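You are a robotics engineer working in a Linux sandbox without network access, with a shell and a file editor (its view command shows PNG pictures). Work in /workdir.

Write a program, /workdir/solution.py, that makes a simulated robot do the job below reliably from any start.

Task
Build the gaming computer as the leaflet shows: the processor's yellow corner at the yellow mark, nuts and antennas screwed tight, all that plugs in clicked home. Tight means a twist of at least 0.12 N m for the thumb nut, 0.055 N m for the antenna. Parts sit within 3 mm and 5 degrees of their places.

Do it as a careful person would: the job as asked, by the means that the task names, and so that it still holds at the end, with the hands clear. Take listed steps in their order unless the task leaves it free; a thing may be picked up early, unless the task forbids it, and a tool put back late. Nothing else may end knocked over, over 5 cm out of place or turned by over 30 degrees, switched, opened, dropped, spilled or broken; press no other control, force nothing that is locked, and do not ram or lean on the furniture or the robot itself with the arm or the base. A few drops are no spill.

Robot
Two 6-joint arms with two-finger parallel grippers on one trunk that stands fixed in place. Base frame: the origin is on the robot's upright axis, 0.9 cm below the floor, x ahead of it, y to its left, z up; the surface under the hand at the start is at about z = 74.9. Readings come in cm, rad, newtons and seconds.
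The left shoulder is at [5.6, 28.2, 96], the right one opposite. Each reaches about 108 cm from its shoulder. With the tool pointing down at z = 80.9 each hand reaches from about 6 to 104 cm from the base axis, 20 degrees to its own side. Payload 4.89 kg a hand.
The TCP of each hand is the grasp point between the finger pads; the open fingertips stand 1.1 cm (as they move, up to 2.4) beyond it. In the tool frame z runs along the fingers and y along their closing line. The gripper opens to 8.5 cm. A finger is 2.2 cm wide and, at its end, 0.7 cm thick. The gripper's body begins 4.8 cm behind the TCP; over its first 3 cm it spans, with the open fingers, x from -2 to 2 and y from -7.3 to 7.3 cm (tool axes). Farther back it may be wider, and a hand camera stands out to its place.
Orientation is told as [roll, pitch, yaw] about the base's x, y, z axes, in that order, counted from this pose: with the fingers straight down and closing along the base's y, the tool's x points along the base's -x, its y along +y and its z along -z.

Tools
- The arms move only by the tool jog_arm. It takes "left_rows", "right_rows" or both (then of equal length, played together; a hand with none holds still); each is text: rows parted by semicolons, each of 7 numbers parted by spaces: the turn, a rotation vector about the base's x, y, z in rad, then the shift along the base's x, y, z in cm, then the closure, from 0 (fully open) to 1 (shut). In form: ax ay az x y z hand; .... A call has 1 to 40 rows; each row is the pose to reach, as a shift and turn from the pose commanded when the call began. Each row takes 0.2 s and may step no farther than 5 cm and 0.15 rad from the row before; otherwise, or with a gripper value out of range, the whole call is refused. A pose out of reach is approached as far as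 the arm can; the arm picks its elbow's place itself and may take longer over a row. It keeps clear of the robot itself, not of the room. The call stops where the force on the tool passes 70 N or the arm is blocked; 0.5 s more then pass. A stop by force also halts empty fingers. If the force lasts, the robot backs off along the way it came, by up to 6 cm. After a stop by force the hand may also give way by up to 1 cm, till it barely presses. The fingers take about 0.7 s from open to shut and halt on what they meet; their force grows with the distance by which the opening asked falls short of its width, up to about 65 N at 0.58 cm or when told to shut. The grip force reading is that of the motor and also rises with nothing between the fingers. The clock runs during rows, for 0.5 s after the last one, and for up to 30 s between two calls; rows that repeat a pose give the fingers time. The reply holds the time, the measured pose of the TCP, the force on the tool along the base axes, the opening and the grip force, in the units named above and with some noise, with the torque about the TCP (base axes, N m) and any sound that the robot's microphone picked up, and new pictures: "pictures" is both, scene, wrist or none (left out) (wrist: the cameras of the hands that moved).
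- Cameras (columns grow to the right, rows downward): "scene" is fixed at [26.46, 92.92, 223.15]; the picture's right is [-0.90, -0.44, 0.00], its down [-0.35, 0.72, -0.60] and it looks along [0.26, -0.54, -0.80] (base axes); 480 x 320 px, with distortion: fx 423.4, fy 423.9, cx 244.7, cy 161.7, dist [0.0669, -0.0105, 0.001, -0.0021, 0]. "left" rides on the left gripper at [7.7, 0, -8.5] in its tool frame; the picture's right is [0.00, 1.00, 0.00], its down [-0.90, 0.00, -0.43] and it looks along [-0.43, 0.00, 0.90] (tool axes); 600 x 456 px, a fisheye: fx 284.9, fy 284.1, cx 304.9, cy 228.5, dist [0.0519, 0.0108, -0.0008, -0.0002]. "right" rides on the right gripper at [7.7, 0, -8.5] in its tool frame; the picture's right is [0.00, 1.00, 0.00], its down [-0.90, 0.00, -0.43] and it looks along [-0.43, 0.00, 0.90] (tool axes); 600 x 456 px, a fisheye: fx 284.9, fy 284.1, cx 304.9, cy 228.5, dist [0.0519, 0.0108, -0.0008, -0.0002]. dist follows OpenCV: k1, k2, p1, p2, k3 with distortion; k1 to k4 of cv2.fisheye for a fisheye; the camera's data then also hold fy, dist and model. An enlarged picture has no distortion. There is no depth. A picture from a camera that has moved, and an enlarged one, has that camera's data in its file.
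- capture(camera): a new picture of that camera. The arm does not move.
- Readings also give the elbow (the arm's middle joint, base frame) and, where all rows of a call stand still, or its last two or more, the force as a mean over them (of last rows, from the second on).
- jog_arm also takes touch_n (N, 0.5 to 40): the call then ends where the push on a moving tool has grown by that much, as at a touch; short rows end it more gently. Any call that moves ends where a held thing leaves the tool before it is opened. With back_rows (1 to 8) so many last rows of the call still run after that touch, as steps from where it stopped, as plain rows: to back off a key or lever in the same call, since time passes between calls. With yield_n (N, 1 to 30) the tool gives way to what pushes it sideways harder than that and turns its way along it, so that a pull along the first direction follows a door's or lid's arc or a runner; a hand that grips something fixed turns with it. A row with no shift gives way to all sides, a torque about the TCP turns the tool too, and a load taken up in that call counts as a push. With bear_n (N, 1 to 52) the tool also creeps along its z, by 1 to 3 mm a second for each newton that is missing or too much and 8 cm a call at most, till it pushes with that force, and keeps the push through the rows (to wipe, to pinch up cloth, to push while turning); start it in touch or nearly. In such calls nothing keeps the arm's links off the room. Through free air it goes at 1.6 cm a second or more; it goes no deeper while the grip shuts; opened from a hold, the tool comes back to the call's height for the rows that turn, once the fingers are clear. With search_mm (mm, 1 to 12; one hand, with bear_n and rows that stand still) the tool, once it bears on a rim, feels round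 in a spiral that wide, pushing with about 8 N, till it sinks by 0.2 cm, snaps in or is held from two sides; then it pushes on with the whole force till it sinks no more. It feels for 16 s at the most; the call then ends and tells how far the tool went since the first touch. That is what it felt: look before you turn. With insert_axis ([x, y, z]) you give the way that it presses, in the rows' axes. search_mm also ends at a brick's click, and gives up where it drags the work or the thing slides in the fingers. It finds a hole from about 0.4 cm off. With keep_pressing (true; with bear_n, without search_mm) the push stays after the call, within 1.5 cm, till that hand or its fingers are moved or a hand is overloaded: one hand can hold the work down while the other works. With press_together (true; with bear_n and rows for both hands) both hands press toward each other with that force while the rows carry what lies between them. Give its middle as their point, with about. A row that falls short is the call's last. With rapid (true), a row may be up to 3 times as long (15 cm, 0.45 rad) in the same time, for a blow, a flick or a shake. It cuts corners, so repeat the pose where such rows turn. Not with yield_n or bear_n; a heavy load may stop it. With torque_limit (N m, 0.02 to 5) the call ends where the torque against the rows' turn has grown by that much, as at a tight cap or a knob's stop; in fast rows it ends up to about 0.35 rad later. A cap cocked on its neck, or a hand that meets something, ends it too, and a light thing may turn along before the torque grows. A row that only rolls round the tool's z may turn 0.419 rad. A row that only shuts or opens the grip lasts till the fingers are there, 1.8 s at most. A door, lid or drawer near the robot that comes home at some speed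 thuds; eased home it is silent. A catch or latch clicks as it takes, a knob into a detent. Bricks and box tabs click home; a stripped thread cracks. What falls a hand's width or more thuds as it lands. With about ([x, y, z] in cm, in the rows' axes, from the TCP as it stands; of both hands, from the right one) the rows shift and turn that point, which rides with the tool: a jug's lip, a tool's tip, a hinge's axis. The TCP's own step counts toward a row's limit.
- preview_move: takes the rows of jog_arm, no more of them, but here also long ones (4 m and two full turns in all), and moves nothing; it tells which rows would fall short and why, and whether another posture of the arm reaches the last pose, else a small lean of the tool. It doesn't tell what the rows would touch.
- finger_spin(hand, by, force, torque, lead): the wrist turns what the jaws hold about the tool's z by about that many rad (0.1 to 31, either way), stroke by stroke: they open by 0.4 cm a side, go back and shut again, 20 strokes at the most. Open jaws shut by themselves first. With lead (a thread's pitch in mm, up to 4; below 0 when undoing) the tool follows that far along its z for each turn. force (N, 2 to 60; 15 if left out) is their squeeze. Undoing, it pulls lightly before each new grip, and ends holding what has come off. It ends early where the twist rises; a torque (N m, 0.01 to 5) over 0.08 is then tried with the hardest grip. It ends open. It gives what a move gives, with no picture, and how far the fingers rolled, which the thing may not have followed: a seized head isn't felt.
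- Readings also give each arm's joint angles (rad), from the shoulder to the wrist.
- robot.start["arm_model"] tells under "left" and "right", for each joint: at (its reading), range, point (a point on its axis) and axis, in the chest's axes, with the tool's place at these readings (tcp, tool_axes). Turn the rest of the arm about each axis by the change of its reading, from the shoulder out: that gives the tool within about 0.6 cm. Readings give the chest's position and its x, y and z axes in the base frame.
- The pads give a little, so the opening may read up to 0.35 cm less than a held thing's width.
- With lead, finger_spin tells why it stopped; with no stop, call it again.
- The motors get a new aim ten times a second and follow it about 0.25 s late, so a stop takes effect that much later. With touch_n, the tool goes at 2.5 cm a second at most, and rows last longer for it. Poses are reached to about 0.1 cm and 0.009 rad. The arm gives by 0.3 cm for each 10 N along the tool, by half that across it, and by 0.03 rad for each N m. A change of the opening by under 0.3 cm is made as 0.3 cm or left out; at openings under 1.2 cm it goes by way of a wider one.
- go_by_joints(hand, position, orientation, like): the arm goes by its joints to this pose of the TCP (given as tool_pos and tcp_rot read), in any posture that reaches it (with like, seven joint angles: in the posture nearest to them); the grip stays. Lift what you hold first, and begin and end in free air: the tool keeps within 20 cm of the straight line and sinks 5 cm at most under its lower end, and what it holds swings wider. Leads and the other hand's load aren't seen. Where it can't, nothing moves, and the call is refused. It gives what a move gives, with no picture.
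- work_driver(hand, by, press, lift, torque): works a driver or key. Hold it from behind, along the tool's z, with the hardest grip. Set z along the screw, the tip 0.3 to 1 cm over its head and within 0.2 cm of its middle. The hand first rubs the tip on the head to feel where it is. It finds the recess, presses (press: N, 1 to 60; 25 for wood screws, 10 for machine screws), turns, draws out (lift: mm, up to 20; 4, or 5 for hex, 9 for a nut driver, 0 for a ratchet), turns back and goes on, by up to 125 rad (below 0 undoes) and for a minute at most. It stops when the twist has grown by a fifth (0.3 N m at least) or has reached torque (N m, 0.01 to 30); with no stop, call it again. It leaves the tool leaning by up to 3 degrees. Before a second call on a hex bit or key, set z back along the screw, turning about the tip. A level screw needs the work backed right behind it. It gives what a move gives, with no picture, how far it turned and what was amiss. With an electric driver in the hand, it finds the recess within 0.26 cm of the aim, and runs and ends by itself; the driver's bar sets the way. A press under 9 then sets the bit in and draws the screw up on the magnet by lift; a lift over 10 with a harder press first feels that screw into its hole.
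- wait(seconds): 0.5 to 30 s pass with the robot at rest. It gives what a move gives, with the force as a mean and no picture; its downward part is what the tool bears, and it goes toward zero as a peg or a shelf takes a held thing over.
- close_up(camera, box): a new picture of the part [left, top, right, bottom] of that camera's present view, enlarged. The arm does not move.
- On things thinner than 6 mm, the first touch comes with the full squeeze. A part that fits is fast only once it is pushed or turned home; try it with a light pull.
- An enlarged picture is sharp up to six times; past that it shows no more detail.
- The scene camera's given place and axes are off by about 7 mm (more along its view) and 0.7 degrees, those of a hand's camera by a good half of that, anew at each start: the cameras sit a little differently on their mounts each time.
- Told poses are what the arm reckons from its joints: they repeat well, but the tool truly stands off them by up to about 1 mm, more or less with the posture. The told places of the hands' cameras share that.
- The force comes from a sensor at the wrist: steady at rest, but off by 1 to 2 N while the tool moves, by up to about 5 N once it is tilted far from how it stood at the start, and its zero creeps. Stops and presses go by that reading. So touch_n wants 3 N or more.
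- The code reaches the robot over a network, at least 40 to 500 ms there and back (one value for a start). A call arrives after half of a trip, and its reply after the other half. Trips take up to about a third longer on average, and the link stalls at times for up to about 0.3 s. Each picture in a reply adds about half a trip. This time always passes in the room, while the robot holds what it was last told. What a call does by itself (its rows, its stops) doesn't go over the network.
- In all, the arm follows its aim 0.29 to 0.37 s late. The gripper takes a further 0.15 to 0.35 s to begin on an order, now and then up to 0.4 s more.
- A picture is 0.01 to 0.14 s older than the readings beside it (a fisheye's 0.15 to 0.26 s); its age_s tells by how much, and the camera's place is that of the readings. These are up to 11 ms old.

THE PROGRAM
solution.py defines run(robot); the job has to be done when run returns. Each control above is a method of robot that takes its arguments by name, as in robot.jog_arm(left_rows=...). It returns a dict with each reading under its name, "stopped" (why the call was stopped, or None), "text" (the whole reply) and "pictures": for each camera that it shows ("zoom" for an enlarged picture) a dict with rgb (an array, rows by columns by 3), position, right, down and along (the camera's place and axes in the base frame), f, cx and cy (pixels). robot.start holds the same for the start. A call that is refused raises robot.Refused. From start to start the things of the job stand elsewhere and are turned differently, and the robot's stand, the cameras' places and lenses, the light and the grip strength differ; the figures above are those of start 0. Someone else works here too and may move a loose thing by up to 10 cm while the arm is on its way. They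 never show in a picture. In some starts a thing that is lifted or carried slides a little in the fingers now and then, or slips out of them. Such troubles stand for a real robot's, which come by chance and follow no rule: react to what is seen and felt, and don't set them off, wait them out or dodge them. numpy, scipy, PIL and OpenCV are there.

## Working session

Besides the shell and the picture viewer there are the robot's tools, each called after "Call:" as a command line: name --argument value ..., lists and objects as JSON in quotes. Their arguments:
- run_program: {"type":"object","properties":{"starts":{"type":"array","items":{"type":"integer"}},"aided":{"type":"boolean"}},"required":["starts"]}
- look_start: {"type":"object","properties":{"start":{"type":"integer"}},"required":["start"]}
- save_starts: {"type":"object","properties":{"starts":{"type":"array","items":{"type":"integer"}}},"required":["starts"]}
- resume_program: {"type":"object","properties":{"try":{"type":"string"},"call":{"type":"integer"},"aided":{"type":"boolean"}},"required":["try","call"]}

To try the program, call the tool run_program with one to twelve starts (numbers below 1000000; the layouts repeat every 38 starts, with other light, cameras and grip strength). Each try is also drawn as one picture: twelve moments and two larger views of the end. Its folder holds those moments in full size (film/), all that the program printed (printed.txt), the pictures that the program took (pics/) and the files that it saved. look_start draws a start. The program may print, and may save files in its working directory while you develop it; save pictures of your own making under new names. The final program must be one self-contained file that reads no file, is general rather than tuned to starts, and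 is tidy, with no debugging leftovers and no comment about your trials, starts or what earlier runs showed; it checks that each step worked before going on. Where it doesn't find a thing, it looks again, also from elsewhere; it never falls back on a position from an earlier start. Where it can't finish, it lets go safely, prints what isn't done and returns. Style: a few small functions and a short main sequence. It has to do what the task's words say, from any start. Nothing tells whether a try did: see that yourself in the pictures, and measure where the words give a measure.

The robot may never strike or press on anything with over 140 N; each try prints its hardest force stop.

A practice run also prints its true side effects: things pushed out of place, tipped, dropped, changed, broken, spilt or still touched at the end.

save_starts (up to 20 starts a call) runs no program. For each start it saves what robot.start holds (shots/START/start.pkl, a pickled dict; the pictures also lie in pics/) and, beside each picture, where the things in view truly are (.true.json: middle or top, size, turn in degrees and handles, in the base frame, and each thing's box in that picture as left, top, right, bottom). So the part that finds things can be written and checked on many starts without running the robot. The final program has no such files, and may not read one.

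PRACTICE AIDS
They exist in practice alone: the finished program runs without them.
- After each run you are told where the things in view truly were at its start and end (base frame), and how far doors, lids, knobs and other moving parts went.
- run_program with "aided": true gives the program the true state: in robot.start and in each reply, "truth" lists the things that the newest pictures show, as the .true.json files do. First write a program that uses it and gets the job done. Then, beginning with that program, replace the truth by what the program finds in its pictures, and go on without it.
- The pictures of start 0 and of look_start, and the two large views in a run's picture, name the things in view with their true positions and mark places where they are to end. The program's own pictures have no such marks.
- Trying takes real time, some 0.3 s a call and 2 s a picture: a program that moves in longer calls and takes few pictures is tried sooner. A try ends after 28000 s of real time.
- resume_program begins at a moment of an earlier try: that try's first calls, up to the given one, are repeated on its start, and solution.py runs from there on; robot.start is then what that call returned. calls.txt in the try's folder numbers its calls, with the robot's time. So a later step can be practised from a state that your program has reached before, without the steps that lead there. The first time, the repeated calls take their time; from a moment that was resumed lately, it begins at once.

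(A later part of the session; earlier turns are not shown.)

Call:
run_program --starts '[761,801,841,881,920,960,1000,1040,1080,1121,1161,1202]' --aided true

```text
start 761: the program ran to its end; ended at 2757 s after 1236 calls; force stops 0; side effects: none; picture: runs/043_start761/film.png
truly, at the start (base frame, cm): computer frame middle [84.4, 2.6, 76.6], turned -77.0 degrees; processor middle [70.9, 39.2, 75.8], turned -81.0 degrees; cooler middle [76.8, 28.7, 76.5], turned -81.0 degrees; thumb nut middle [76.2, 42.0, 76.9], turned -81.0 degrees; cooler fan middle [88.4, 33.8, 75.5], turned -81.0 degrees; antenna middle [88.8, 43.9, 79.0], turned -81.0 degrees; thumb nut middle [76.9, 37.6, 76.9], turned -81.0 degrees; cooler fan middle [89.4, 27.2, 75.5], turned -81.0 degrees; antenna middle [89.4, 39.6, 79.0], turned -81.0 degrees; small heat sink middle [82.8, 40.8, 75.5], turned -81.0 degrees; memory stick middle [84.3, -21.0, 76.7], turned -82.0 degrees; memory stick middle [84.9, -24.9, 76.7], turned -82.0 degrees; power module middle [80.6, -37.0, 76.5], turned -82.0 degrees; sound card middle [84.3, -36.5, 77.2], turned -82.0 degrees; graphics card middle [101.6, -26.0, 76.8], turned -83.0 degrees; purple drive middle [88.1, -35.5, 79.6], turned -82.0 degrees
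truly, at the end (base frame, cm): computer frame middle [84.6, 2.7, 76.6], turned -77.0 degrees; processor middle [86.4, 10.9, 76.8], turned -77.0 degrees; cooler middle [86.3, 10.9, 78.8], turned -77.0 degrees; thumb nut middle [87.4, 6.1, 79.8], turned 161.0 degrees; cooler fan middle [83.6, 10.3, 80.9], turned 103.0 degrees; antenna middle [79.5, 16.6, 82.1], turned 113.0 degrees; thumb nut middle [85.3, 15.7, 79.8], turned 31.0 degrees; cooler fan middle [88.9, 11.5, 80.9], turned -77.0 degrees; antenna middle [89.5, 18.8, 82.1], turned 113.0 degrees; small heat sink middle [78.0, 9.7, 77.3], turned -77.0 degrees; memory stick middle [87.3, 2.5, 78.2], turned -77.0 degrees; memory stick middle [87.9, -0.2, 78.2], turned -77.0 degrees; power module middle [79.5, -0.7, 78.0], turned -77.0 degrees; sound card middle [76.9, -1.7, 78.8], turned -77.0 degrees; graphics card middle [74.3, 8.7, 79.7], turned -77.0 degrees; purple drive middle [85.8, -8.7, 81.0], turned -77.0 degrees
Trying the second fan again: the second fan is not where it was
The computer is built.

start 801: the program ran to its end; ended at 2597 s after 1407 calls; force stops 0; side effects: none; picture: runs/043_start801/film.png
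truly, at the start (base frame, cm): computer frame middle [78.2, 1.3, 75.8], turned 6.0 degrees; processor middle [71.6, 39.0, 74.9], turned -92.0 degrees; cooler middle [75.5, 27.5, 75.6], turned -92.0 degrees; thumb nut middle [77.4, 40.7, 76.0], turned -92.0 degrees; cooler fan middle [87.8, 30.3, 74.6], turned -92.0 degrees; antenna middle [90.2, 40.3, 78.2], turned -92.0 degrees; thumb nut middle [77.2, 36.3, 76.0], turned -92.0 degrees; cooler fan middle [87.6, 23.7, 74.6], turned -92.0 degrees; antenna middle [90.0, 35.9, 78.2], turned -92.0 degrees; small heat sink middle [83.7, 38.4, 74.6], turned -92.0 degrees; memory stick middle [74.8, -24.0, 75.8], turned -91.0 degrees; memory stick middle [74.8, -28.0, 75.8], turned -91.0 degrees; power module middle [68.7, -39.4, 75.6], turned -91.0 degrees; sound card middle [72.4, -39.5, 76.4], turned -91.0 degrees; graphics card middle [96.4, -30.9, 74.6], turned 94.0 degrees; purple drive middle [76.4, -39.0, 78.8], turned -91.0 degrees
truly, at the end (base frame, cm): computer frame middle [78.2, 1.3, 75.8], turned 6.0 degrees; processor middle [70.3, 4.1, 76.0], turned 6.0 degrees; cooler middle [70.1, 4.0, 77.9], turned 6.0 degrees; thumb nut middle [75.1, 4.6, 79.0], turned -90.0 degrees; cooler fan middle [70.4, 1.3, 80.1], turned 6.0 degrees; antenna middle [63.7, -2.1, 81.3], turned 77.0 degrees; thumb nut middle [65.3, 3.6, 78.9], turned 112.0 degrees; cooler fan middle [69.9, 6.7, 80.1], turned 5.0 degrees; antenna middle [62.7, 8.2, 81.3], turned 77.0 degrees; small heat sink middle [70.3, -4.4, 76.4], turned 5.0 degrees; memory stick middle [78.7, 3.9, 77.4], turned 6.0 degrees; memory stick middle [81.5, 4.2, 77.4], turned 6.0 degrees; power module middle [80.9, -4.2, 77.1], turned 5.0 degrees; sound card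 middle [81.6, -7.0, 77.9], turned 6.0 degrees; graphics card middle [70.9, -8.2, 78.8], turned 6.0 degrees; purple drive middle [89.7, 1.0, 80.2], turned 6.0 degrees
The computer is built.

start 841: the program ran to its end; ended at 2266 s after 1281 calls; force stops 0; side effects: none; picture: runs/043_start841/film.png
truly, at the start (base frame, cm): computer frame middle [81.8, 3.2, 75.3], turned 177.0 degrees; processor middle [71.9, 46.4, 74.5], turned -93.0 degrees; cooler middle [75.5, 34.7, 75.2], turned -93.0 degrees; thumb nut middle [77.7, 48.0, 75.6], turned -93.0 degrees; cooler fan middle [88.1, 37.2, 74.2], turned -93.0 degrees; antenna middle [90.6, 47.3, 77.8], turned -93.0 degrees; thumb nut middle [77.5, 43.5, 75.6], turned -93.0 degrees; cooler fan middle [87.7, 30.5, 74.2], turned -93.0 degrees; antenna middle [90.4, 42.8, 77.8], turned -93.0 degrees; small heat sink middle [84.1, 45.4, 74.2], turned -93.0 degrees; memory stick middle [80.0, -15.8, 75.4], turned -89.0 degrees; memory stick middle [80.1, -19.8, 75.4], turned -89.0 degrees; power module middle [74.4, -31.6, 75.2], turned -89.0 degrees; sound card middle [78.2, -31.5, 76.0], turned -89.0 degrees; graphics card middle [93.8, -22.6, 76.9], turned -89.0 degrees; purple drive middle [82.2, -30.9, 78.4], turned -89.0 degrees
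truly, at the end (base frame, cm): computer frame middle [81.2, 3.3, 75.3], turned 177.0 degrees; processor middle [88.7, -0.7, 75.6], turned 177.0 degrees; cooler middle [88.8, -0.6, 77.5], turned 177.0 degrees; thumb nut middle [83.7, -0.4, 78.6], turned 86.0 degrees; cooler fan middle [88.9, 2.1, 79.7], turned 177.0 degrees; antenna middle [96.2, 4.4, 81.0], turned 30.0 degrees; thumb nut middle [93.7, -1.0, 78.5], turned -11.0 degrees; cooler fan middle [88.6, -3.3, 79.7], turned 176.0 degrees; antenna middle [95.6, -6.0, 81.0], turned 15.0 degrees; small heat sink middle [89.9, 7.8, 76.0], turned 177.0 degrees; memory stick middle [80.2, 0.8, 77.0], turned 177.0 degrees; memory stick middle [77.4, 1.0, 77.0], turned 177.0 degrees; power module middle [79.3, 9.2, 76.7], turned 177.0 degrees; sound card middle [79.1, 12.1, 77.5], turned 177.0 degrees; graphics card middle [89.9, 11.7, 78.4], turned 177.0 degrees; purple drive middle [69.7, 5.4, 79.8], turned 177.0 degrees
The computer is built.

start 881: the program ran to its end; ended at 2242 s after 1061 calls; force stops 1, the hardest at 70 N; side effects: none; picture: runs/043_start881/film.png
truly, at the start (base frame, cm): computer frame middle [74.7, 20.0, 75.5], turned 134.0 degrees; processor middle [62.0, 59.8, 74.6], turned -86.0 degrees; cooler middle [67.0, 48.6, 75.3], turned -86.0 degrees; thumb nut middle [67.7, 62.2, 75.8], turned -86.0 degrees; cooler fan middle [79.3, 52.7, 74.3], turned -86.0 degrees; antenna middle [80.7, 63.0, 77.9], turned -86.0 degrees; thumb nut middle [68.0, 57.7, 75.8], turned -86.0 degrees; cooler fan middle [79.7, 45.9, 74.3], turned -86.0 degrees; antenna middle [80.9, 58.5, 77.9], turned -86.0 degrees; small heat sink middle [74.3, 60.4, 74.3], turned -86.0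 degrees; memory stick middle [77.2, -2.8, 75.6], turned -80.0 degrees; memory stick middle [77.8, -6.8, 75.6], turned -80.0 degrees; power module middle [74.0, -19.4, 75.3], turned -80.0 degrees; sound card middle [77.7, -18.7, 76.1], turned -80.0 degrees; graphics card middle [101.7, -12.1, 74.3], turned -83.0 degrees; purple drive middle [81.6, -17.5, 78.6], turned -80.0 degrees
truly, at the end (base frame, cm): computer frame middle [74.7, 20.0, 75.5], turned 134.0 degrees; processor middle [77.5, 11.9, 75.7], turned 134.0 degrees; cooler middle [77.6, 11.9, 77.7], turned 134.0 degrees; thumb nut middle [74.0, 15.5, 78.7], turned 96.0 degrees; cooler fan middle [79.6, 13.8, 79.9], turned 134.0 degrees; antenna middle [86.5, 10.5, 81.1], turned 3.0 degrees; thumb nut middle [80.9, 8.3, 78.7], turned -52.0 degrees; cooler fan middle [75.6, 10.0, 79.9], turned 134.0 degrees; antenna middle [78.9, 3.3, 81.1], turned 3.0 degrees; small heat sink middle [84.2, 17.3, 76.1], turned 133.0 degrees; memory stick middle [72.3, 18.8, 77.1], turned 134.0 degrees; memory stick middle [70.3, 20.8, 77.1], turned 134.0 degrees; power module middle [77.4, 25.6, 76.9], turned 134.0 degrees; sound card middle [79.2, 27.9, 77.7], turned 134.0 degrees; graphics card middle [86.9, 20.2, 78.6], turned 134.0 degrees; purple drive middle [67.7, 29.4, 80.0], turned 134.0 degrees
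The computer is built.

start 920: the program ran to its end; ended at 2477 s after 1207 calls; force stops 0; side effects: none; picture: runs/043_start920/film.png
truly, at the start (base frame, cm): computer frame middle [76.7, -1.7, 76.5], turned -152.0 degrees; processor middle [74.4, 37.7, 75.6], turned -103.0 degrees; cooler middle [76.0, 26.0, 76.3], turned -103.0 degrees; thumb nut middle [80.3, 38.3, 76.7], turned -103.0 degrees; cooler fan middle [88.4, 26.5, 75.4], turned -103.0 degrees; antenna middle [92.4, 35.6, 78.8], turned -103.0 degrees; thumb nut middle [79.3, 34.1, 76.7], turned -103.0 degrees; cooler fan middle [87.0, 20.2, 75.4], turned -103.0 degrees; antenna middle [91.4, 31.4, 78.8], turned -103.0 degrees; small heat sink middle [85.9, 34.9, 75.4], turned -103.0 degrees; memory stick middle [71.7, -26.8, 76.6], turned -96.0 degrees; memory stick middle [71.3, -30.7, 76.6], turned -96.0 degrees; power module middle [64.5, -41.2, 76.3], turned -96.0 degrees; sound card middle [68.1, -41.6, 77.1], turned -96.0 degrees; graphics card middle [92.4, -37.3, 75.4], turned 84.0 degrees; purple drive middle [72.0, -41.5, 79.4], turned -96.0 degrees
truly, at the end (base frame, cm): computer frame middle [76.5, -1.5, 76.5], turned -152.0 degrees; processor middle [84.7, -1.0, 76.7], turned -152.0 degrees; cooler middle [84.7, -0.8, 78.6], turned 28.0 degrees; thumb nut middle [80.5, -3.2, 79.6], turned 33.0 degrees; cooler fan middle [83.5, 1.5, 80.7], turned -152.0 degrees; antenna middle [88.2, 7.1, 81.9], turned 62.0 degrees; thumb nut middle [88.9, 1.3, 79.6], turned -58.0 degrees; cooler fan middle [86.0, -3.1, 80.7], turned -151.0 degrees; antenna middle [93.0, -1.8, 81.9], turned 69.0 degrees; small heat sink middle [81.4, 6.6, 77.1], turned 28.0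 degrees; memory stick middle [77.0, -4.0, 78.0], turned -152.0 degrees; memory stick middle [74.7, -5.3, 78.0], turned -151.0 degrees; power module middle [72.0, 2.4, 77.8], turned -151.0 degrees; sound card middle [70.3, 4.7, 78.6], turned -151.0 degrees; graphics card middle [79.4, 9.8, 79.4], turned -152.0 degrees; purple drive middle [66.1, -5.6, 80.8], turned -152.0 degrees
Trying the cooler again: it slipped out of the fingers
Trying the heat sink again: the heat sink is not where it was
The computer is built.

start 960: the program ran to its end; ended at 2535 s after 1142 calls; force stops 0; side effects: none; picture: runs/043_start960/film.png
truly, at the start (base frame, cm): computer frame middle [77.0, 5.5, 77.4], turned -74.0 degrees; processor middle [61.7, 43.4, 76.5], turned -79.0 degrees; cooler middle [68.2, 32.7, 77.2], turned -79.0 degrees; thumb nut middle [67.1, 46.6, 77.7], turned -79.0 degrees; cooler fan middle [80.2, 38.5, 76.2], turned -79.0 degrees; antenna middle [80.2, 49.1, 79.9], turned -79.0 degrees; thumb nut middle [68.0, 42.1, 77.7], turned -79.0 degrees; cooler fan middle [81.5, 31.6, 76.2], turned -79.0 degrees; antenna middle [81.1, 44.6, 79.9], turned -79.0 degrees; small heat sink middle [74.1, 45.6, 76.2], turned -79.0 degrees; memory stick middle [79.4, -17.8, 77.5], turned -78.0 degrees; memory stick middle [80.3, -21.8, 77.5], turned -78.0 degrees; power module middle [76.6, -34.8, 77.2], turned -78.0 degrees; sound card middle [80.4, -34.0, 78.0], turned -78.0 degrees; graphics card middle [105.2, -23.0, 76.2], turned 96.0 degrees; purple drive middle [84.4, -32.7, 80.5], turned -78.0 degrees
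truly, at the end (base frame, cm): computer frame middle [76.8, 5.6, 77.4], turned -74.0 degrees; processor middle [78.1, 14.2, 77.6], turned -74.0 degrees; cooler middle [78.0, 14.3, 79.6], turned -74.0 degrees; thumb nut middle [79.6, 9.4, 80.7], turned 2.0 degrees; cooler fan middle [75.3, 13.5, 81.9], turned -73.0 degrees; antenna middle [70.5, 19.8, 83.2], turned 16.0 degrees; thumb nut middle [76.7, 19.2, 80.7], turned -149.0 degrees; cooler fan middle [80.7, 15.1, 81.9], turned -74.0 degrees; antenna middle [80.8, 22.8, 83.2], turned 16.0 degrees; small heat sink middle [69.4, 12.5, 78.0], turned -74.0 degrees; memory stick middle [79.6, 5.5, 79.1], turned -74.0 degrees; memory stick middle [80.4, 2.8, 79.1], turned -74.0 degrees; power module middle [71.7, 1.7, 78.8], turned -74.0 degrees; sound card middle [69.0, 0.5, 79.6], turned -73.0 degrees; graphics card middle [65.6, 11.2, 80.5], turned -74.0 degrees; purple drive middle [78.8, -6.3, 82.0], turned -74.0 degrees
The computer is built.

start 1000: the program ran to its end; ended at 3016 s after 1254 calls; force stops 0; side effects: none; picture: runs/043_start1000/film.png
truly, at the start (base frame, cm): computer frame middle [83.0, 5.9, 77.0], turned 23.0 degrees; processor middle [65.8, 45.4, 76.1], turned -85.0 degrees; cooler middle [71.4, 33.9, 76.8], turned -85.0 degrees; thumb nut middle [71.7, 48.1, 77.3], turned -85.0 degrees; cooler fan middle [84.1, 38.5, 75.8], turned -85.0 degrees; antenna middle [85.2, 49.4, 79.5], turned -85.0 degrees; thumb nut middle [72.1, 43.4, 77.3], turned -85.0 degrees; cooler fan middle [84.8, 31.4, 75.8], turned -85.0 degrees; antenna middle [85.7, 44.7, 79.5], turned -85.0 degrees; small heat sink middle [78.7, 46.4, 75.8], turned -85.0 degrees; memory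 stick middle [82.2, -14.8, 77.1], turned -80.0 degrees; memory stick middle [83.0, -18.9, 77.1], turned -80.0 degrees; power module middle [78.9, -32.1, 76.8], turned -80.0 degrees; sound card middle [82.9, -31.4, 77.7], turned -80.0 degrees; graphics card middle [106.5, -20.4, 76.6], turned 13.0 degrees; purple drive middle [86.9, -30.1, 80.2], turned -80.0 degrees
truly, at the end (base frame, cm): computer frame middle [83.1, 5.8, 77.0], turned 23.0 degrees; processor middle [74.1, 6.0, 77.2], turned 23.0 degrees; cooler middle [74.1, 5.9, 79.3], turned 23.0 degrees; thumb nut middle [78.9, 8.1, 80.4], turned -48.0 degrees; cooler fan middle [75.2, 3.3, 81.6], turned 23.0 degrees; antenna middle [69.4, -2.4, 82.9], turned 159.0 degrees; thumb nut middle [69.2, 3.9, 80.4], turned 131.0 degrees; cooler fan middle [72.9, 8.5, 81.6], turned 23.0 degrees; antenna middle [65.1, 7.7, 82.9], turned 156.0 degrees; small heat sink middle [76.9, -2.6, 77.7], turned 23.0 degrees; memory stick middle [82.8, 8.6, 78.7], turned 23.0 degrees; memory stick middle [85.4, 9.8, 78.7], turned 24.0 degrees; power module middle [87.6, 1.1, 78.4], turned 23.0 degrees; sound card middle [89.1, -1.5, 79.3], turned 24.0 degrees; graphics card middle [78.7, -6.2, 80.2], turned 23.0 degrees; purple drive middle [94.8, 9.2, 81.7], turned 23.0 degrees
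Trying the processor again: it slipped out of the fingers
Trying the power module again: something lies where it was to be set down
Trying the power module again: it has slid in the fingers
The computer is built.

start 1040: the program ran to its end; ended at 2528 s after 1279 calls; force stops 0; side effects: none; picture: runs/043_start1040/film.png
truly, at the start (base frame, cm): computer frame middle [78.6, 25.3, 75.6], turned 0.0 degrees; processor middle [63.1, 61.2, 74.8], turned -82.0 degrees; cooler middle [68.5, 51.2, 75.5], turned -82.0 degrees; thumb nut middle [68.2, 63.7, 75.9], turned -82.0 degrees; cooler fan middle [79.6, 55.7, 74.5], turned -82.0 degrees; antenna middle [80.1, 65.4, 77.9], turned -82.0 degrees; thumb nut middle [68.8, 59.6, 75.9], turned -82.0 degrees; cooler fan middle [80.4, 49.5, 74.5], turned -82.0 degrees; antenna middle [80.7, 61.2, 77.9], turned -82.0 degrees; small heat sink middle [74.4, 62.5, 74.5], turned -82.0 degrees; memory stick middle [81.3, -1.4, 75.7], turned -77.0 degrees; memory stick middle [82.1, -5.0, 75.7], turned -77.0 degrees; power module middle [79.1, -16.8, 75.5], turned -77.0 degrees; sound card middle [82.5, -16.1, 76.2], turned -77.0 degrees; graphics card middle [101.4, -0.4, 74.6], turned 106.0 degrees; purple drive middle [86.0, -14.8, 78.5], turned -77.0 degrees
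truly, at the end (base frame, cm): computer frame middle [78.5, 25.2, 75.6], turned 0.0 degrees; processor middle [71.3, 28.6, 75.8], turned 0.0 degrees; cooler middle [71.1, 28.5, 77.6], turned 0.0 degrees; thumb nut middle [75.9, 28.6, 78.6], turned -151.0 degrees; cooler fan middle [71.1, 26.0, 79.7], turned 0.0 degrees; antenna middle [64.5, 23.4, 80.9], turned -78.0 degrees; thumb nut middle [66.6, 28.6, 78.6], turned -75.0 degrees; cooler fan middle [71.1, 31.1, 79.7], turned 0.0 degrees; antenna middle [64.6, 33.2, 80.9], turned -80.0 degrees; small heat sink middle [70.6, 20.6, 76.2], turned 0.0 degrees; memory stick middle [79.2, 27.7, 77.2], turned 0.0 degrees; memory stick middle [81.8, 27.6, 77.2], turned 0.0 degrees; power module middle [80.5, 19.9, 76.9], turned 0.0 degrees; sound card middle [80.8, 17.2, 77.7], turned 0.0 degrees; graphics card middle [70.7, 17.0, 78.5], turned 0.0 degrees; purple drive middle [89.2, 23.9, 79.8], turned 0.0 degrees
Trying the second thumb nut again: it slipped out of the fingers
Trying the second memory stick again: it has slid in the fingers
The computer is built.

start 1080: the program ran to its end; ended at 2425 s after 1264 calls; force stops 0; side effects: none; picture: runs/043_start1080/film.png
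truly, at the start (base frame, cm): computer frame middle [82.1, 1.7, 76.8], turned -88.0 degrees; processor middle [67.9, 40.6, 75.9], turned -88.0 degrees; cooler middle [72.7, 28.8, 76.6], turned -88.0 degrees; thumb nut middle [73.8, 42.8, 77.0], turned -88.0 degrees; cooler fan middle [85.5, 32.6, 75.5], turned -88.0 degrees; antenna middle [87.3, 43.2, 79.3], turned -88.0 degrees; thumb nut middle [73.9, 38.1, 77.0], turned -88.0 degrees; cooler fan middle [85.7, 25.5, 75.5], turned -88.0 degrees; antenna middle [87.4, 38.5, 79.3], turned -88.0 degrees; small heat sink middle [80.6, 40.7, 75.5], turned -88.0 degrees; memory stick middle [75.7, -23.9, 76.8], turned -102.0 degrees; memory stick middle [74.9, -27.9, 76.8], turned -102.0 degrees; power module middle [66.3, -38.5, 76.6], turned -102.0 degrees; sound card middle [70.1, -39.3, 77.4], turned -102.0 degrees; graphics card middle [95.4, -36.5, 75.6], turned -100.0 degrees; purple drive middle [74.3, -39.6, 79.9], turned -102.0 degrees
truly, at the end (base frame, cm): computer frame middle [81.9, 1.8, 76.8], turned -88.0 degrees; processor middle [85.2, 10.0, 77.0], turned 92.0 degrees; cooler middle [85.2, 10.1, 79.0], turned -88.0 degrees; thumb nut middle [85.5, 4.9, 80.1], turned 101.0 degrees; cooler fan middle [82.3, 10.0, 81.3], turned -88.0 degrees; antenna middle [79.2, 17.2, 82.6], turned 161.0 degrees; thumb nut middle [85.1, 15.2, 80.1], turned -88.0 degrees; cooler fan middle [88.0, 10.2, 81.3], turned -88.0 degrees; antenna middle [90.0, 17.7, 82.6], turned 160.0 degrees; small heat sink middle [76.4, 10.4, 77.4], turned -88.0 degrees; memory stick middle [84.6, 1.1, 78.5], turned -88.0 degrees; memory stick middle [84.7, -1.8, 78.5], turned -88.0 degrees; power module middle [76.0, -0.7, 78.2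], turned -88.0 degrees; sound card middle [73.0, -1.2, 79.0], turned -88.0 degrees; graphics card middle [72.3, 10.0, 80.0], turned -88.0 degrees; purple drive middle [80.9, -10.2, 81.4], turned -88.0 degrees
Trying the processor again: it slipped out of the fingers
Trying the power module again: it has slid in the fingers
Trying the graphics card again: it does not go into its seat
The computer is built.

start 1121: the program ran to its end; ended at 3330 s after 1565 calls; force stops 0; side effects: none; picture: runs/043_start1121/film.png
truly, at the start (base frame, cm): computer frame middle [82.1, 9.8, 76.4], turned 24.0 degrees; processor middle [68.9, 46.1, 75.6], turned -87.0 degrees; cooler middle [73.5, 35.7, 76.2], turned -87.0 degrees; thumb nut middle [74.2, 48.3, 76.7], turned -87.0 degrees; cooler fan middle [85.0, 39.4, 75.3], turned -87.0 degrees; antenna middle [86.3, 49.1, 78.7], turned -87.0 degrees; thumb nut middle [74.4, 44.1, 76.7], turned -87.0 degrees; cooler fan middle [85.4, 33.1, 75.3], turned -87.0 degrees; antenna middle [86.5, 44.9, 78.7], turned -87.0 degrees; small heat sink middle [80.4, 46.6, 75.3], turned -87.0 degrees; memory stick middle [81.8, -11.7, 76.5], turned -82.0 degrees; memory stick middle [82.4, -15.4, 76.5], turned -82.0 degrees; power module middle [78.4, -27.0, 76.2], turned -82.0 degrees; sound card middle [81.9, -26.5, 77.0], turned -82.0 degrees; graphics card middle [104.7, -20.0, 75.3], turned 87.0 degrees; purple drive middle [85.5, -25.5, 79.3], turned -82.0 degrees
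truly, at the end (base frame, cm): computer frame middle [82.0, 9.6, 76.4], turned 25.0 degrees; processor middle [74.0, 9.6, 76.6], turned 25.0 degrees; cooler middle [73.9, 9.5, 78.4], turned 25.0 degrees; thumb nut middle [78.2, 11.6, 79.4], turned -142.0 degrees; cooler fan middle [75.0, 7.2, 80.5], turned 25.0 degrees; antenna middle [70.1, 2.1, 81.7], turned -144.0 degrees; thumb nut middle [69.7, 7.7, 79.4], turned 65.0 degrees; cooler fan middle [72.8, 11.8, 80.5], turned 25.0 degrees; antenna middle [66.0, 11.0, 81.7], turned -145.0 degrees; small heat sink middle [76.7, 2.1, 77.0], turned 25.0 degrees; memory stick middle [81.7, 12.1, 77.9], turned 25.0 degrees; memory stick middle [84.0, 13.2, 77.9], turned 25.0 degrees; power module middle [86.1, 5.6, 77.7], turned 24.0 degrees; sound card middle [87.6, 3.3, 78.4], turned 25.0 degrees; graphics card middle [78.4, -1.2, 79.3], turned 25.0 degrees; purple drive middle [92.4, 13.0, 80.6], turned 25.0 degrees
Trying the heat sink again: it does not go into its seat
Trying the heat sink again: it has slid in the fingers
Trying the sound card again: the right arm has no free way
Trying the sound card again: the right arm has no free way
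Trying the sound card again: the right arm has no free way
Trying the sound card again: the right arm has no free way
The computer is built.

start 1161: the program ran to its end; ended at 2546 s after 1121 calls; force stops 0; side effects: none; picture: runs/043_start1161/film.png
truly, at the start (base frame, cm): computer frame middle [89.0, -7.7, 76.7], turned 71.0 degrees; processor middle [81.1, 32.4, 75.9], turned -101.0 degrees; cooler middle [83.0, 21.2, 76.5], turned -101.0 degrees; thumb nut middle [86.7, 33.2, 77.0], turned -101.0 degrees; cooler fan middle [94.9, 22.0, 75.6], turned -101.0 degrees; antenna middle [98.5, 30.9, 79.0], turned -101.0 degrees; thumb nut middle [85.9, 29.1, 77.0], turned -101.0 degrees; cooler fan middle [93.7, 15.8, 75.6], turned -101.0 degrees; antenna middle [97.7, 26.8, 79.0], turned -101.0 degrees; small heat sink middle [92.2, 30.0, 75.6], turned -101.0 degrees; memory stick middle [75.3, -30.6, 76.8], turned -98.0 degrees; memory stick middle [74.8, -34.3, 76.8], turned -98.0 degrees; power module middle [67.8, -44.2, 76.5], turned -98.0 degrees; sound card middle [71.2, -44.7, 77.3], turned -98.0 degrees; graphics card middle [96.8, -38.1, 75.7], turned 97.0 degrees; purple drive middle [75.0, -44.7, 79.6], turned -98.0 degrees
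truly, at the end (base frame, cm): computer frame middle [88.9, -7.7, 76.7], turned 70.0 degrees; cooler middle [83.4, -13.5, 78.7], turned 71.0 degrees; thumb nut middle [84.9, -9.1, 79.7], turned 48.0 degrees; cooler fan middle [85.8, -14.4, 80.8], turned -109.0 degrees; antenna middle [86.0, -21.4, 81.9], turned 4.0 degrees; thumb nut middle [81.8, -17.8, 79.7], turned -74.0 degrees; cooler fan middle [81.0, -12.7, 80.8], turned -19.0 degrees; antenna middle [76.8, -18.2, 81.9], turned -11.0 degrees; small heat sink middle [90.6, -16.7, 77.3], turned 71.0 degrees; memory stick middle [86.8, -6.2, 78.2], turned 70.0 degrees; memory stick middle [87.7, -3.8, 78.2], turned 70.0 degrees; power module middle [94.6, -7.6, 78.0], turned 71.0 degrees; sound card middle [97.2, -8.1, 78.7], turned -110.0 degrees; graphics card middle [94.1, -17.7, 79.6], turned 70.0 degrees; purple drive middle [93.7, 2.0, 80.8], turned 71.0 degrees; teal drive middle [96.6, 0.9, 80.9], turned 70.0 degrees
The computer is built.

start 1202: the program ran to its end; ended at 2251 s after 1030 calls; force stops 0; side effects: none; picture: runs/043_start1202/film.png
truly, at the start (base frame, cm): computer frame middle [81.2, -8.6, 75.5], turned 76.0 degrees; processor middle [79.6, 32.2, 74.6], turned -105.0 degrees; cooler middle [80.8, 19.8, 75.4], turned -105.0 degrees; thumb nut middle [85.8, 32.6, 75.8], turned -105.0 degrees; cooler fan middle [93.9, 19.8, 74.3], turned -105.0 degrees; antenna middle [98.5, 29.2, 78.0], turned -105.0 degrees; thumb nut middle [84.6, 28.2, 75.8], turned -105.0 degrees; cooler fan middle [92.1, 13.2, 74.3], turned -105.0 degrees; antenna middle [97.3, 24.8, 78.0], turned -105.0 degrees; small heat sink middle [91.6, 28.8, 74.3], turned -105.0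 degrees; memory stick middle [72.0, -29.1, 75.6], turned -102.0 degrees; memory stick middle [71.2, -33.1, 75.6], turned -102.0 degrees; power module middle [62.9, -43.4, 75.4], turned -102.0 degrees; sound card middle [66.6, -44.2, 76.2], turned -102.0 degrees; graphics card middle [87.3, -49.3, 75.2], turned -102.0 degrees; purple drive middle [70.7, -44.5, 78.6], turned -102.0 degrees
truly, at the end (base frame, cm): computer frame middle [81.0, -8.6, 75.5], turned 75.0 degrees; processor middle [75.5, -15.2, 75.7], turned 75.0 degrees; cooler middle [75.6, -15.4, 77.7], turned 75.0 degrees; thumb nut middle [76.8, -10.4, 78.8], turned -125.0 degrees; cooler fan middle [78.3, -16.1, 80.0], turned -104.0 degrees; antenna middle [79.1, -23.7, 81.2], turned -23.0 degrees; thumb nut middle [74.2, -20.2, 78.8], turned 112.0 degrees; cooler fan middle [72.9, -14.7, 80.0], turned 75.0 degrees; antenna middle [68.9, -21.0, 81.2], turned -83.0 degrees; small heat sink middle [83.7, -18.2, 76.2], turned -105.0 degrees; memory stick middle [78.7, -7.1, 77.2], turned 75.0 degrees; memory stick middle [79.4, -4.4, 77.2], turned 75.0 degrees; power module middle [87.3, -7.9, 76.9], turned 76.0 degrees; sound card middle [90.2, -8.3, 77.7], turned 75.0 degrees; graphics card middle [87.6, -19.0, 78.6], turned 75.0 degrees; purple drive middle [85.4, 2.4, 80.0], turned 75.0 degrees
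Trying the heat sink again: the heat sink is not where it was
The computer is built.
```

```bash
cd /workdir && cp dev/solution_040.py solution.py
```

```text
(no output)
```

```bash
cd /workdir && sed -n '/===== processor/,/===== cooler/p' runs/043_start1080/log.txt | cut -c1-170 | grep -v '^[0-9]* [0-9]*s ' | head -60; ls runs/043_start1080/*processor.jpg
```

```text
===== processor 24
snap 24
plan left mount .9 z [0. 0. -1.] w 3.01
watch processor .80/1.55 [-.1 -.03 -0.] [-0. 0. -0.] TRUE [.07 .13 .04] tilt 0
watch processor .85/1.53 [.03 .07 -.01] [-0. -0. -.1] TRUE [.04 .06 .05] tilt 0
TROUBLE 33 processor it slipped out of the fingers
snap 33
sharpen .38/.86 .38/.86 .36/.83 .35/.83 .37/.85 .35/.82 .26/.51 .26/.50 .28/.53 .28/.52 .37/.86 .38/.87 .23/.47 .22/.45 .23/.47 .23/.48 [81.48 21.89 75.77] up [-.08 .34 -
sharpen .52/1.00 .52/.99 .51/.99 .50/.97 .50/.99 .50/.98 .28/.57 .28/.58 .27/.55 .27/.56 .53/1.01 .52/1.00 .29/.59 .28/.59 .30/.62 .28/.57 [81.52 21.88 75.62] up [.06 -.3
offset [12.77 -.88 2.89] False
snap 42
plan left pull 8.2 
watch processor .66/1.09 .68/1.12 [.03 -.04 0.] [0. 0. .2] TRUE [.05 .06 -.02] tilt 162
miss [-.1 .06 -.21]
watch processor .14/.36 .36/.57 [.66 -.29 -.3] [1.8 -1.6 -11.2] TRUE [.09 .02 -.31] tilt 180
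snap 52
snap 55
sharpen .39/.81 .37/.77 .39/.79 .38/.79 .39/.79 .39/.80 .23/.32 .20/.39 .26/.38 .23/.33 .37/.79 .37/.79 .25/.44 .27/.45 .24/.43 .24/.41 [78.7 23.6 75.18] up [-.03 -.01 -1
sharpen .68/1.15 .68/1.14 .65/1.10 .64/1.09 .64/1.10 .64/1.10 .37/.68 .36/.67 .36/.66 .36/.66 .68/1.15 .68/1.14 .36/.66 .37/.66 .37/.66 .36/.66 [78.78 23.56 75.07] up [0.
offset [15.3 -1.41 3.14] False
snap 63
plan right hand_over 12.9 z [-0. -.71 .71] w 4.12
watch processor .87/1.32 [.07 -.02 -0.] [-.1 0. -0.] TRUE [-.05 .06 -.06] tilt 180
watch processor .90/1.23 [-.01 .03 -.01] [-.2 -0. -0.] TRUE [-.04 .03 -.06] tilt 180
miss [.07 -.06 .15]
in_grip .11/.12 [-.06 -.04 .03] [.1 -.1 .1] TRUE [.36 .13 -.46] tilt 56
aside .36/.72 .46/.81 [.24 .11 -.37] [-2.5 3. -.7] TRUE [.07 -.02 -.05] tilt 56
in_grip .61/.77 [.05 .02 -.11] [-.4 .4 -.1] TRUE [.02 -.04 .06] tilt 56
plan left mount .4 z [0. 0. -1.] w 3.01
watch frame .46/.75 [-.01 -0. .04] [0. 0. 0.] TRUE [.09 .01 -.39] tilt 0
in_grip .53/.95 [-.01 -.01 .01] [-2.6 0. 0.] TRUE [-.01 -.03 -.07] tilt 0
watch frame .35/.49 .33/.49 [.01 .02 -.03] [0. 0. -0.] TRUE [.08 -.01 -.36] tilt 0
in_grip .50/.93 [-0. .01 -.02] [-0. 0. -0.] TRUE [.05 .04 0.] tilt 3
height [.04 .16 0.]
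height [.05 .14 0.]
height [.07 .14 0.]
height [.06 .15 0.]
watch frame .31/.47 .32/.48 [.02 0. .02] [0. 0. 0.] TRUE [.06 -.01 -.37] tilt 0
watch processor .74/1.34 [.02 .02 .03] [-.1 .1 -.2] TRUE [.05 -.07 -.05] tilt 0
offset [.03 .03 0.] False
===== cooler 101
runs/043_start1080/a0077_processor.jpg
runs/043_start1080/s0038a_processor.jpg
runs/043_start1080/s0038b_processor.jpg
runs/043_start1080/s0042a_processor.jpg
runs/043_start1080/s0042b_processor.jpg
runs/043_start1080/s0059a_processor.jpg
runs/043_start1080/s0059b_processor.jpg
runs/043_start1080/s0063a_processor.jpg
runs/043_start1080/s0063b_processor.jpg
runs/043_start1080/w0026_processor.jpg
runs/043_start1080/w0028_processor.jpg
runs/043_start1080/w0044_processor.jpg
runs/043_start1080/w0052_processor.jpg
runs/043_start1080/w0066_processor.jpg
runs/043_start1080/w0068_processor.jpg
runs/043_start1080/w0074_processor.jpg
runs/043_start1080/w0077_processor.jpg
runs/043_start1080/w0087_processor.jpg
runs/043_start1080/w0090_processor.jpg
runs/043_start1080/w0101_processor.jpg
```

```bash
cd /workdir && cat src/h_track.py
```

```text
# ------------------------------------------------------------------------------------------------ keeping track

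def judged(bench, views, thing, guess, sigma, axes=None):
    """A score for how well the pictures show a thing near a guess, and its pose there."""
    place, share = placed(views, thing.shape, guess, sigma, bench.obstacles(thing)[1:], axes)
    return share + likeness(views, thing.shape, place[None], 0.05, 900)[0] / 4, place


def watch(bench, views, thing, sigma, least=0.55):
    """Moves a thing's model onto its pictures, if they show it near where it was."""
    score, place = judged(bench, views, thing, thing.pose, sigma)
    if score < (0.55 if thing is bench.frame else 1.2):
        wide = judged(bench, views, thing, thing.pose, np.multiply(sigma, 4))
        score, place = wide if wide[0] > score + 0.12 else (score, place)
    thing.lost = score < least
    if thing.lost:
        raise Trouble(f"the {thing.name} is not where it was")
    bench.move(thing, place)


def watch_frame(bench, arm, doubt, *close):
    """Sees where the frame is now, in a picture of all of it and in any closer ones. The more parts it bears,
    the less of it shows."""
    views = [*close, bench.look(arm, corners(bench.frame.solids))]
    least = 0.15 if close else 0.34 - 0.007 * sum(part.fast for part in bench.parts)
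    watch(bench, views, bench.frame, [doubt, doubt, 0.02, 0, 0, doubt / 15], least)


def mottle(bench, view, part, place):
    """How much the colour varies along a telltale of a part at this pose; NaN if the picture shows none."""
    blockers = np.concatenate([view.blockers, bench.obstacles(part), carry(place, part.shape.cores)])
    for points in (apply(place, telltale * part.scale) for telltale in part.kind.telltales):
        pixels = view.pixels(apply(inv(view.pose), points))
        if view.shows(pixels).all() and not hidden(points, view.pose[:3, 3], blockers).any():
            columns, rows = np.rint(pixels).astype(int).T
            return norm(view.image[rows, columns].std(0))
    return np.nan


def right_way(bench, views, part, place):
    """This pose of a part, or the one half a turn from it if its telltale is seen there."""
    seen = np.array([[mottle(bench, view, part, T) for T in (place, place @ part.flip)] for view in views])
    here, there = seen[np.isfinite(seen).all(1)].sum(0)
    return place @ part.flip if there > 3 * here + 0.4 else place


def check_way(bench, views, part):
    place = right_way(bench, views, part, part.pose)
    if place is not part.pose and (part.strayed or part.tries or part.kind is PROCESSOR):
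        part.pose = place
        raise Trouble("it lies the other way round")


def in_grip(bench, arm, view, guess, doubt):
    """The score and pose of the held part near a guess; it can shift and turn along the pads."""
    return judged(bench, [view], arm.load, guess, doubt * np.array([1, 0.1, 1, 0.05, 0.25, 0.05]), arm.pads)


def side_view(bench, arm):
    """A picture of the held part from the other hand, as squarely on the pads as can be; else from its own."""
    part, other, radius = arm.load, bench.other(arm), 0.55 * norm(arm.load.size) + 2
    tools = np.concatenate([bench.viewpoints(other, part.centre, distance, 1.3) for distance in (26, 36, 52)])
    points, body = apply(part.pose, part.shape.skin[::3, 0]), arm.body
    merits = [abs(unit(eye - part.centre) @ arm.tool[:3, 1]) - hidden(points, eye, body).mean()
              - norm(eye - part.centre) / 100 for eye in (tools @ other.mount)[:, :3, 3]]
    other.opening = WIDEST
    for tool in tools[np.argsort(merits)[::-1][:4]]:
        try:
            bench.travel(other, tool)
            return bench.look(other, [part.centre], radius)
        except Trouble:
            continue
        finally:
            bench.park(other)
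    return bench.look(arm, [part.centre], radius)


def seen_from_aside(bench, arm):
    """The pose of the held part as a side view shows it."""
    part, view, sigma = arm.load, side_view(bench, arm), [0.12, 0.03, 0.12, 0.005, 0.02, 0.005]
    slid = RANDOM.uniform(-1, 1, (20000, 6)) * [4, 0, 3, 0, 1.6, 0] * RANDOM.uniform(0.2, 1, (20000, 1))
    guesses = arm.pads @ about(0 * X, slid) @ inv(arm.pads) @ part.pose
    guess = search([view], part.shape, guesses, [0.4, 0.05, 0.4, 0, 0.08, 0, 0], axes=arm.pads)[0][0]
    here, there = (judged(bench, [view], part, T, sigma, arm.pads) for T in (part.pose, guess))
    score, place = there if there[0] > here[0] + 0.1 else here
    if score < 0.45:
        raise Trouble("it is not to be made out in the fingers")
    place = pose(arm.tool[:3, 1] * (arm.tool[:3, 1] @ (part.centre - apply(place, part.middle)))) @ place
    moved = np.any(np.greater(gap(place, part.pose), (0.25, 0.015)))
    return right_way(bench, [view], part, place if moved else part.pose)


def watch_load(bench, arm):
    """Sees how the part lies between the pads; returns how well the hand's own camera shows it."""
    part = arm.load
    view = bench.look(arm, corners(part.solids), 2.5)
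    score, place = in_grip(bench, arm, view, part.pose, 0.1)
    end_on = part.size[2] > 4 and abs(unit(part.centre - view.pose[:3, 3]) @ part.pose[:3, 2]) > 0.985
    edge_on = arm.grip.width < 0.1 * part.size.max()
    if score < 0.75 or end_on or edge_on or part.tries:
        guess = seen_from_aside(bench, arm)
        score, place = in_grip(bench, arm, view, guess, 0.05)
        place = place if score > 0.4 and np.all(np.less(gap(place, guess), (0.3, 0.03))) else guess
    bench.move(part, place)
    if np.any(np.greater(gap(arm.grip.tool, inv(arm.hold)), (0.4, 0.1))):
        arm.grip = replace(arm.grip, tool=inv(arm.hold))
        raise Trouble("it has slid in the fingers", cost=2)
    return score


def views_of(bench, point, radius, distances):
    """Pictures of all within a radius of a point, from these distances and from different sides."""
    arm, views = bench.nearest(point), []
    bench.park(bench.other(arm))
    for tool in spread_out(bench, arm, point, distances):
        bench.travel(arm, tool)
        if not arm.load and arm.opening < WIDEST:
            arm.jaws(WIDEST)
        views.append(bench.look(arm, [point], radius))
    return views


def refind(bench, holder):
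    """Finds the frame or a tray anew, with all that is in it."""
    views, span, foot = views_of(bench, holder.centre, 24, (42,)), np.arange(-12, 13, 2), holder.pose[:3, 3]
    shape = joined(holder.shape, *(part.shape.moved(inv(holder.pose) @ part.pose) for part in bench.parts
                                   if part.holder is holder and not part.lost))
    guesses = pose(foot) @ upright(span, span, 0, np.arange(-5, 6) * 0.15) @ pose(-foot) @ holder.pose
    places, scores = search(views, shape, guesses, [1, 1, 0, 0, 0, 0.06, 0])
    if scores[0] < 0.9:
        raise Trouble(f"the {holder.name} is not to be seen")
    bench.move(holder, placed(views, shape, places[0], [0.2, 0.2, 0, 0, 0, 0.01])[0])
    holder.lost = holder.jostled = False


def resting(part):
    """The part on each of the sides that it can rest on, with its middle over the origin."""
    turns = pose(turn=np.pi / 2 * np.array([0 * X, X, 2 * X, -X, Y, -Y])) @ pose(-part.middle)
    heights = abs(turns[:, 2, :3]) @ part.size
    steady = (heights < 2.4 * heights.min()) & (np.arange(6) < (3 if part.kind.torque else 6)) | (np.arange(6) == 0)
    return (pose(np.outer(heights / 2, Z)) @ turns)[steady]


def dropped(bench, part, places):
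    """These poses of a part, each let down onto the known surfaces and leaned till it lies low."""
    low, cell, span = places[:, :3, 3].mean(0) - 25, 0.25, np.arange(200)
    relief = np.array([bench.ground(low + cell * (column * X + np.outer(span, Y)), part) for column in span])
    points = part.shape.edges[np.linspace(0, len(part.shape.edges) - 1, 50).astype(int), 0] - part.middle
    middles, turns = places[:, :3] @ np.r_[part.middle, 1], places @ pose(part.middle)
    turns[:, :3, 3], middles[:, 2] = 0, np.inf
    for lean in (0, 0.3, 0.3, 0.3, 0.2, 0.2, 0.2, 0.1, 0.1, 0.1):
        leaned = pose(turn=lean * RANDOM.normal(size=middles.shape) * [1, 1, 0]) @ turns
        x, y, z = np.tensordot(leaned[:, :3, :3], points, (2, 1)).swapaxes(0, 1)
        columns, rows = ((middles[:, :2] - low[:2]).T[..., None] + [x, y]) / cell + 0.5
        heights = (relief[columns.astype(int), rows.astype(int)] - z).max(1)
        lower = heights < middles[:, 2]
        turns[lower], middles[lower, 2] = leaned[lower], heights[lower]
    return pose(middles) @ turns @ pose(-part.middle)


def credible(bench, views, part, guess):
    """The score and pose of a loose part near a guess; the score is less where other things would hide it."""
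    score, place = judged(bench, views, part, guess, [0.3, 0.3, 0.3, 0.05, 0.05, 0.05], guess @ pose(part.middle))
    points, normals = carry(place, part.shape.skin).swapaxes(0, 1)
    shown = [np.average(~hidden(points, eye, bench.obstacles(part)), weights=np.maximum(dot(eye - points, normals), 0))
             for eye in (view.pose[:3, 3] for view in views)]
    return score * min(0.2 + 1.2 * np.mean(shown), 1), place


def spot(bench, views, part, middle, radius):
    """The likeliest pose of a part that rests somewhere near a point, out of the best on each patch of ground."""
    step = np.clip(np.sort(part.size)[1] / 3, 0.9, 1.8)
    span, jitter = np.arange(-radius, radius + step, step), [step / 2, step / 2, 0.3, 0.15, 0.15, 0.12, 0]
    guesses = upright(middle[0] + span, middle[1] + span, 0, np.arange(24) * np.pi / 12)
    guesses = guesses[norm(guesses[:, :2, 3] - middle[:2]) < radius, None] @ resting(part)
    guesses = dropped(bench, part, guesses.reshape(-1, 4, 4))
    points = guesses[:, :3] @ np.r_[part.middle, 1]
    on_frame = (abs(apply(inv(bench.frame.pose), points)) < bench.frame.size / 2)[:, :2].all(1)
    patches = np.rint((points - middle) / radius * 1.5) @ [2, 6, 0] + on_frame
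    finds = [credible(bench, views, part, search(views, part.shape, guesses[patches == patch], jitter)[0][0])
             for patch in set(patches)]
    return max(finds, key=lambda find: find[0])[1]


def sharpen(bench, views, part, guess):
    """The score and pose of the best fit near a rough guess, or near a turn of it that takes up the same room."""
    turns = Rotation.create_group("O").as_rotvec()
    turns = about(part.middle, np.c_[0 * turns, turns][np.argsort(norm(turns))])
    alike = (abs(np.log(abs(turns[:, :3, :3]) @ part.size / part.size)) < 0.05).all(1)
    steady, finds = ((guess @ turns)[:, 2, :3] @ resting(part)[:, 2, :3].T).max(1), []
    for turn in turns[alike & (steady > steady[0] - 0.1)]:
        rough = search(views, part.shape, (guess @ turn)[None], [0.4, 0.4, 0.3, 0.07, 0.07, 0.05, 0], 600)[0][0]
        finds += [credible(bench, views, part, T) for T in (rough, guess @ turn)]
    scores, places = map(np.array, zip(*finds))
    return finds[(scores + likeness(views, part.shape, places, 0.05, 900) / 2).argmax()]


def views_for(bench, part, point, radius, distance):
    """Two pictures in which to look for a part, with the others of its kind left out."""
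    views = views_of(bench, point, radius + norm(part.size) / 2, (distance, distance))
    twins = [other.solids for other in bench.parts if other.kind is part.kind and other is not part]
    for view in views:
        view.blockers = np.concatenate([view.blockers, *twins])
    return views


def stayed(part, place):
    return norm(apply(place, part.middle) - part.centre) < 0.5 and place[:3, 2] @ part.pose[:3, 2] > 0.998


def best_find(bench, part, middle):
    """The score and pose of what looks most like a part around a point."""
    views = views_for(bench, part, middle, 11, 36)
    score, place = credible(bench, views, part, part.pose)
    if score < 1:
        elsewhere = sharpen(bench, views, part, spot(bench, views, part, middle, 13))
        score, place = elsewhere if elsewhere[0] > score + 0.12 else (score, place)
    if score > 0.4:
        views += views_for(bench, part, apply(place, part.middle), 1.5, 21)
        score, place = sharpen(bench, views[2:], part, place)
    place = max(place, place @ part.flip, key=lambda T: 2 * T[2, 2] + T[:3, 1] @ part.pose[:3, 1])
    place = right_way(bench, views, part, place)
    return score + 0.35 * (score > 0.55 and stayed(part, place)), place


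def locate(bench, part):
    """Finds a part: first where it was, then ever farther off."""
    if part.holder:
        refind(bench, part.holder)
    table = bench.frame.pose[2, 3]
    last = np.r_[part.centre[:2], table + 2]
    others = upright(np.arange(66, 112, 15), np.arange(-64, 65, 16), table + 2, 0)[:, :3, 3]
    others = sorted(others[bench.inland(others, 20) > -4], key=lambda point: norm(point - last))
    finds = []
    for middle in [last, last, *others]:
        finds.append(best_find(bench, part, middle))
        score, place = max(finds, key=lambda find: find[0])
        if score > max(0.9 - 0.06 * len(finds), part.kind.sure):
            break
    if score < 0.56:
        raise Trouble("it is nowhere to be seen", cost=20)
    settle_on(bench, part, place)


def settle_on(bench, part, place):
    """Notes where a part was found, and in what."""
    if stayed(part, place) and part.holder in bench.trays and part.kind is not GRAPHICS_CARD:
        alike = place @ yawed(np.arange(4) * np.pi / 2)
        part.pose = alike[gap(alike, part.pose)[1].argmin()]
    else:
        part.pose, part.strayed = place, True
        part.holder = bench.frame if part.seated else None
    part.lost = False
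```

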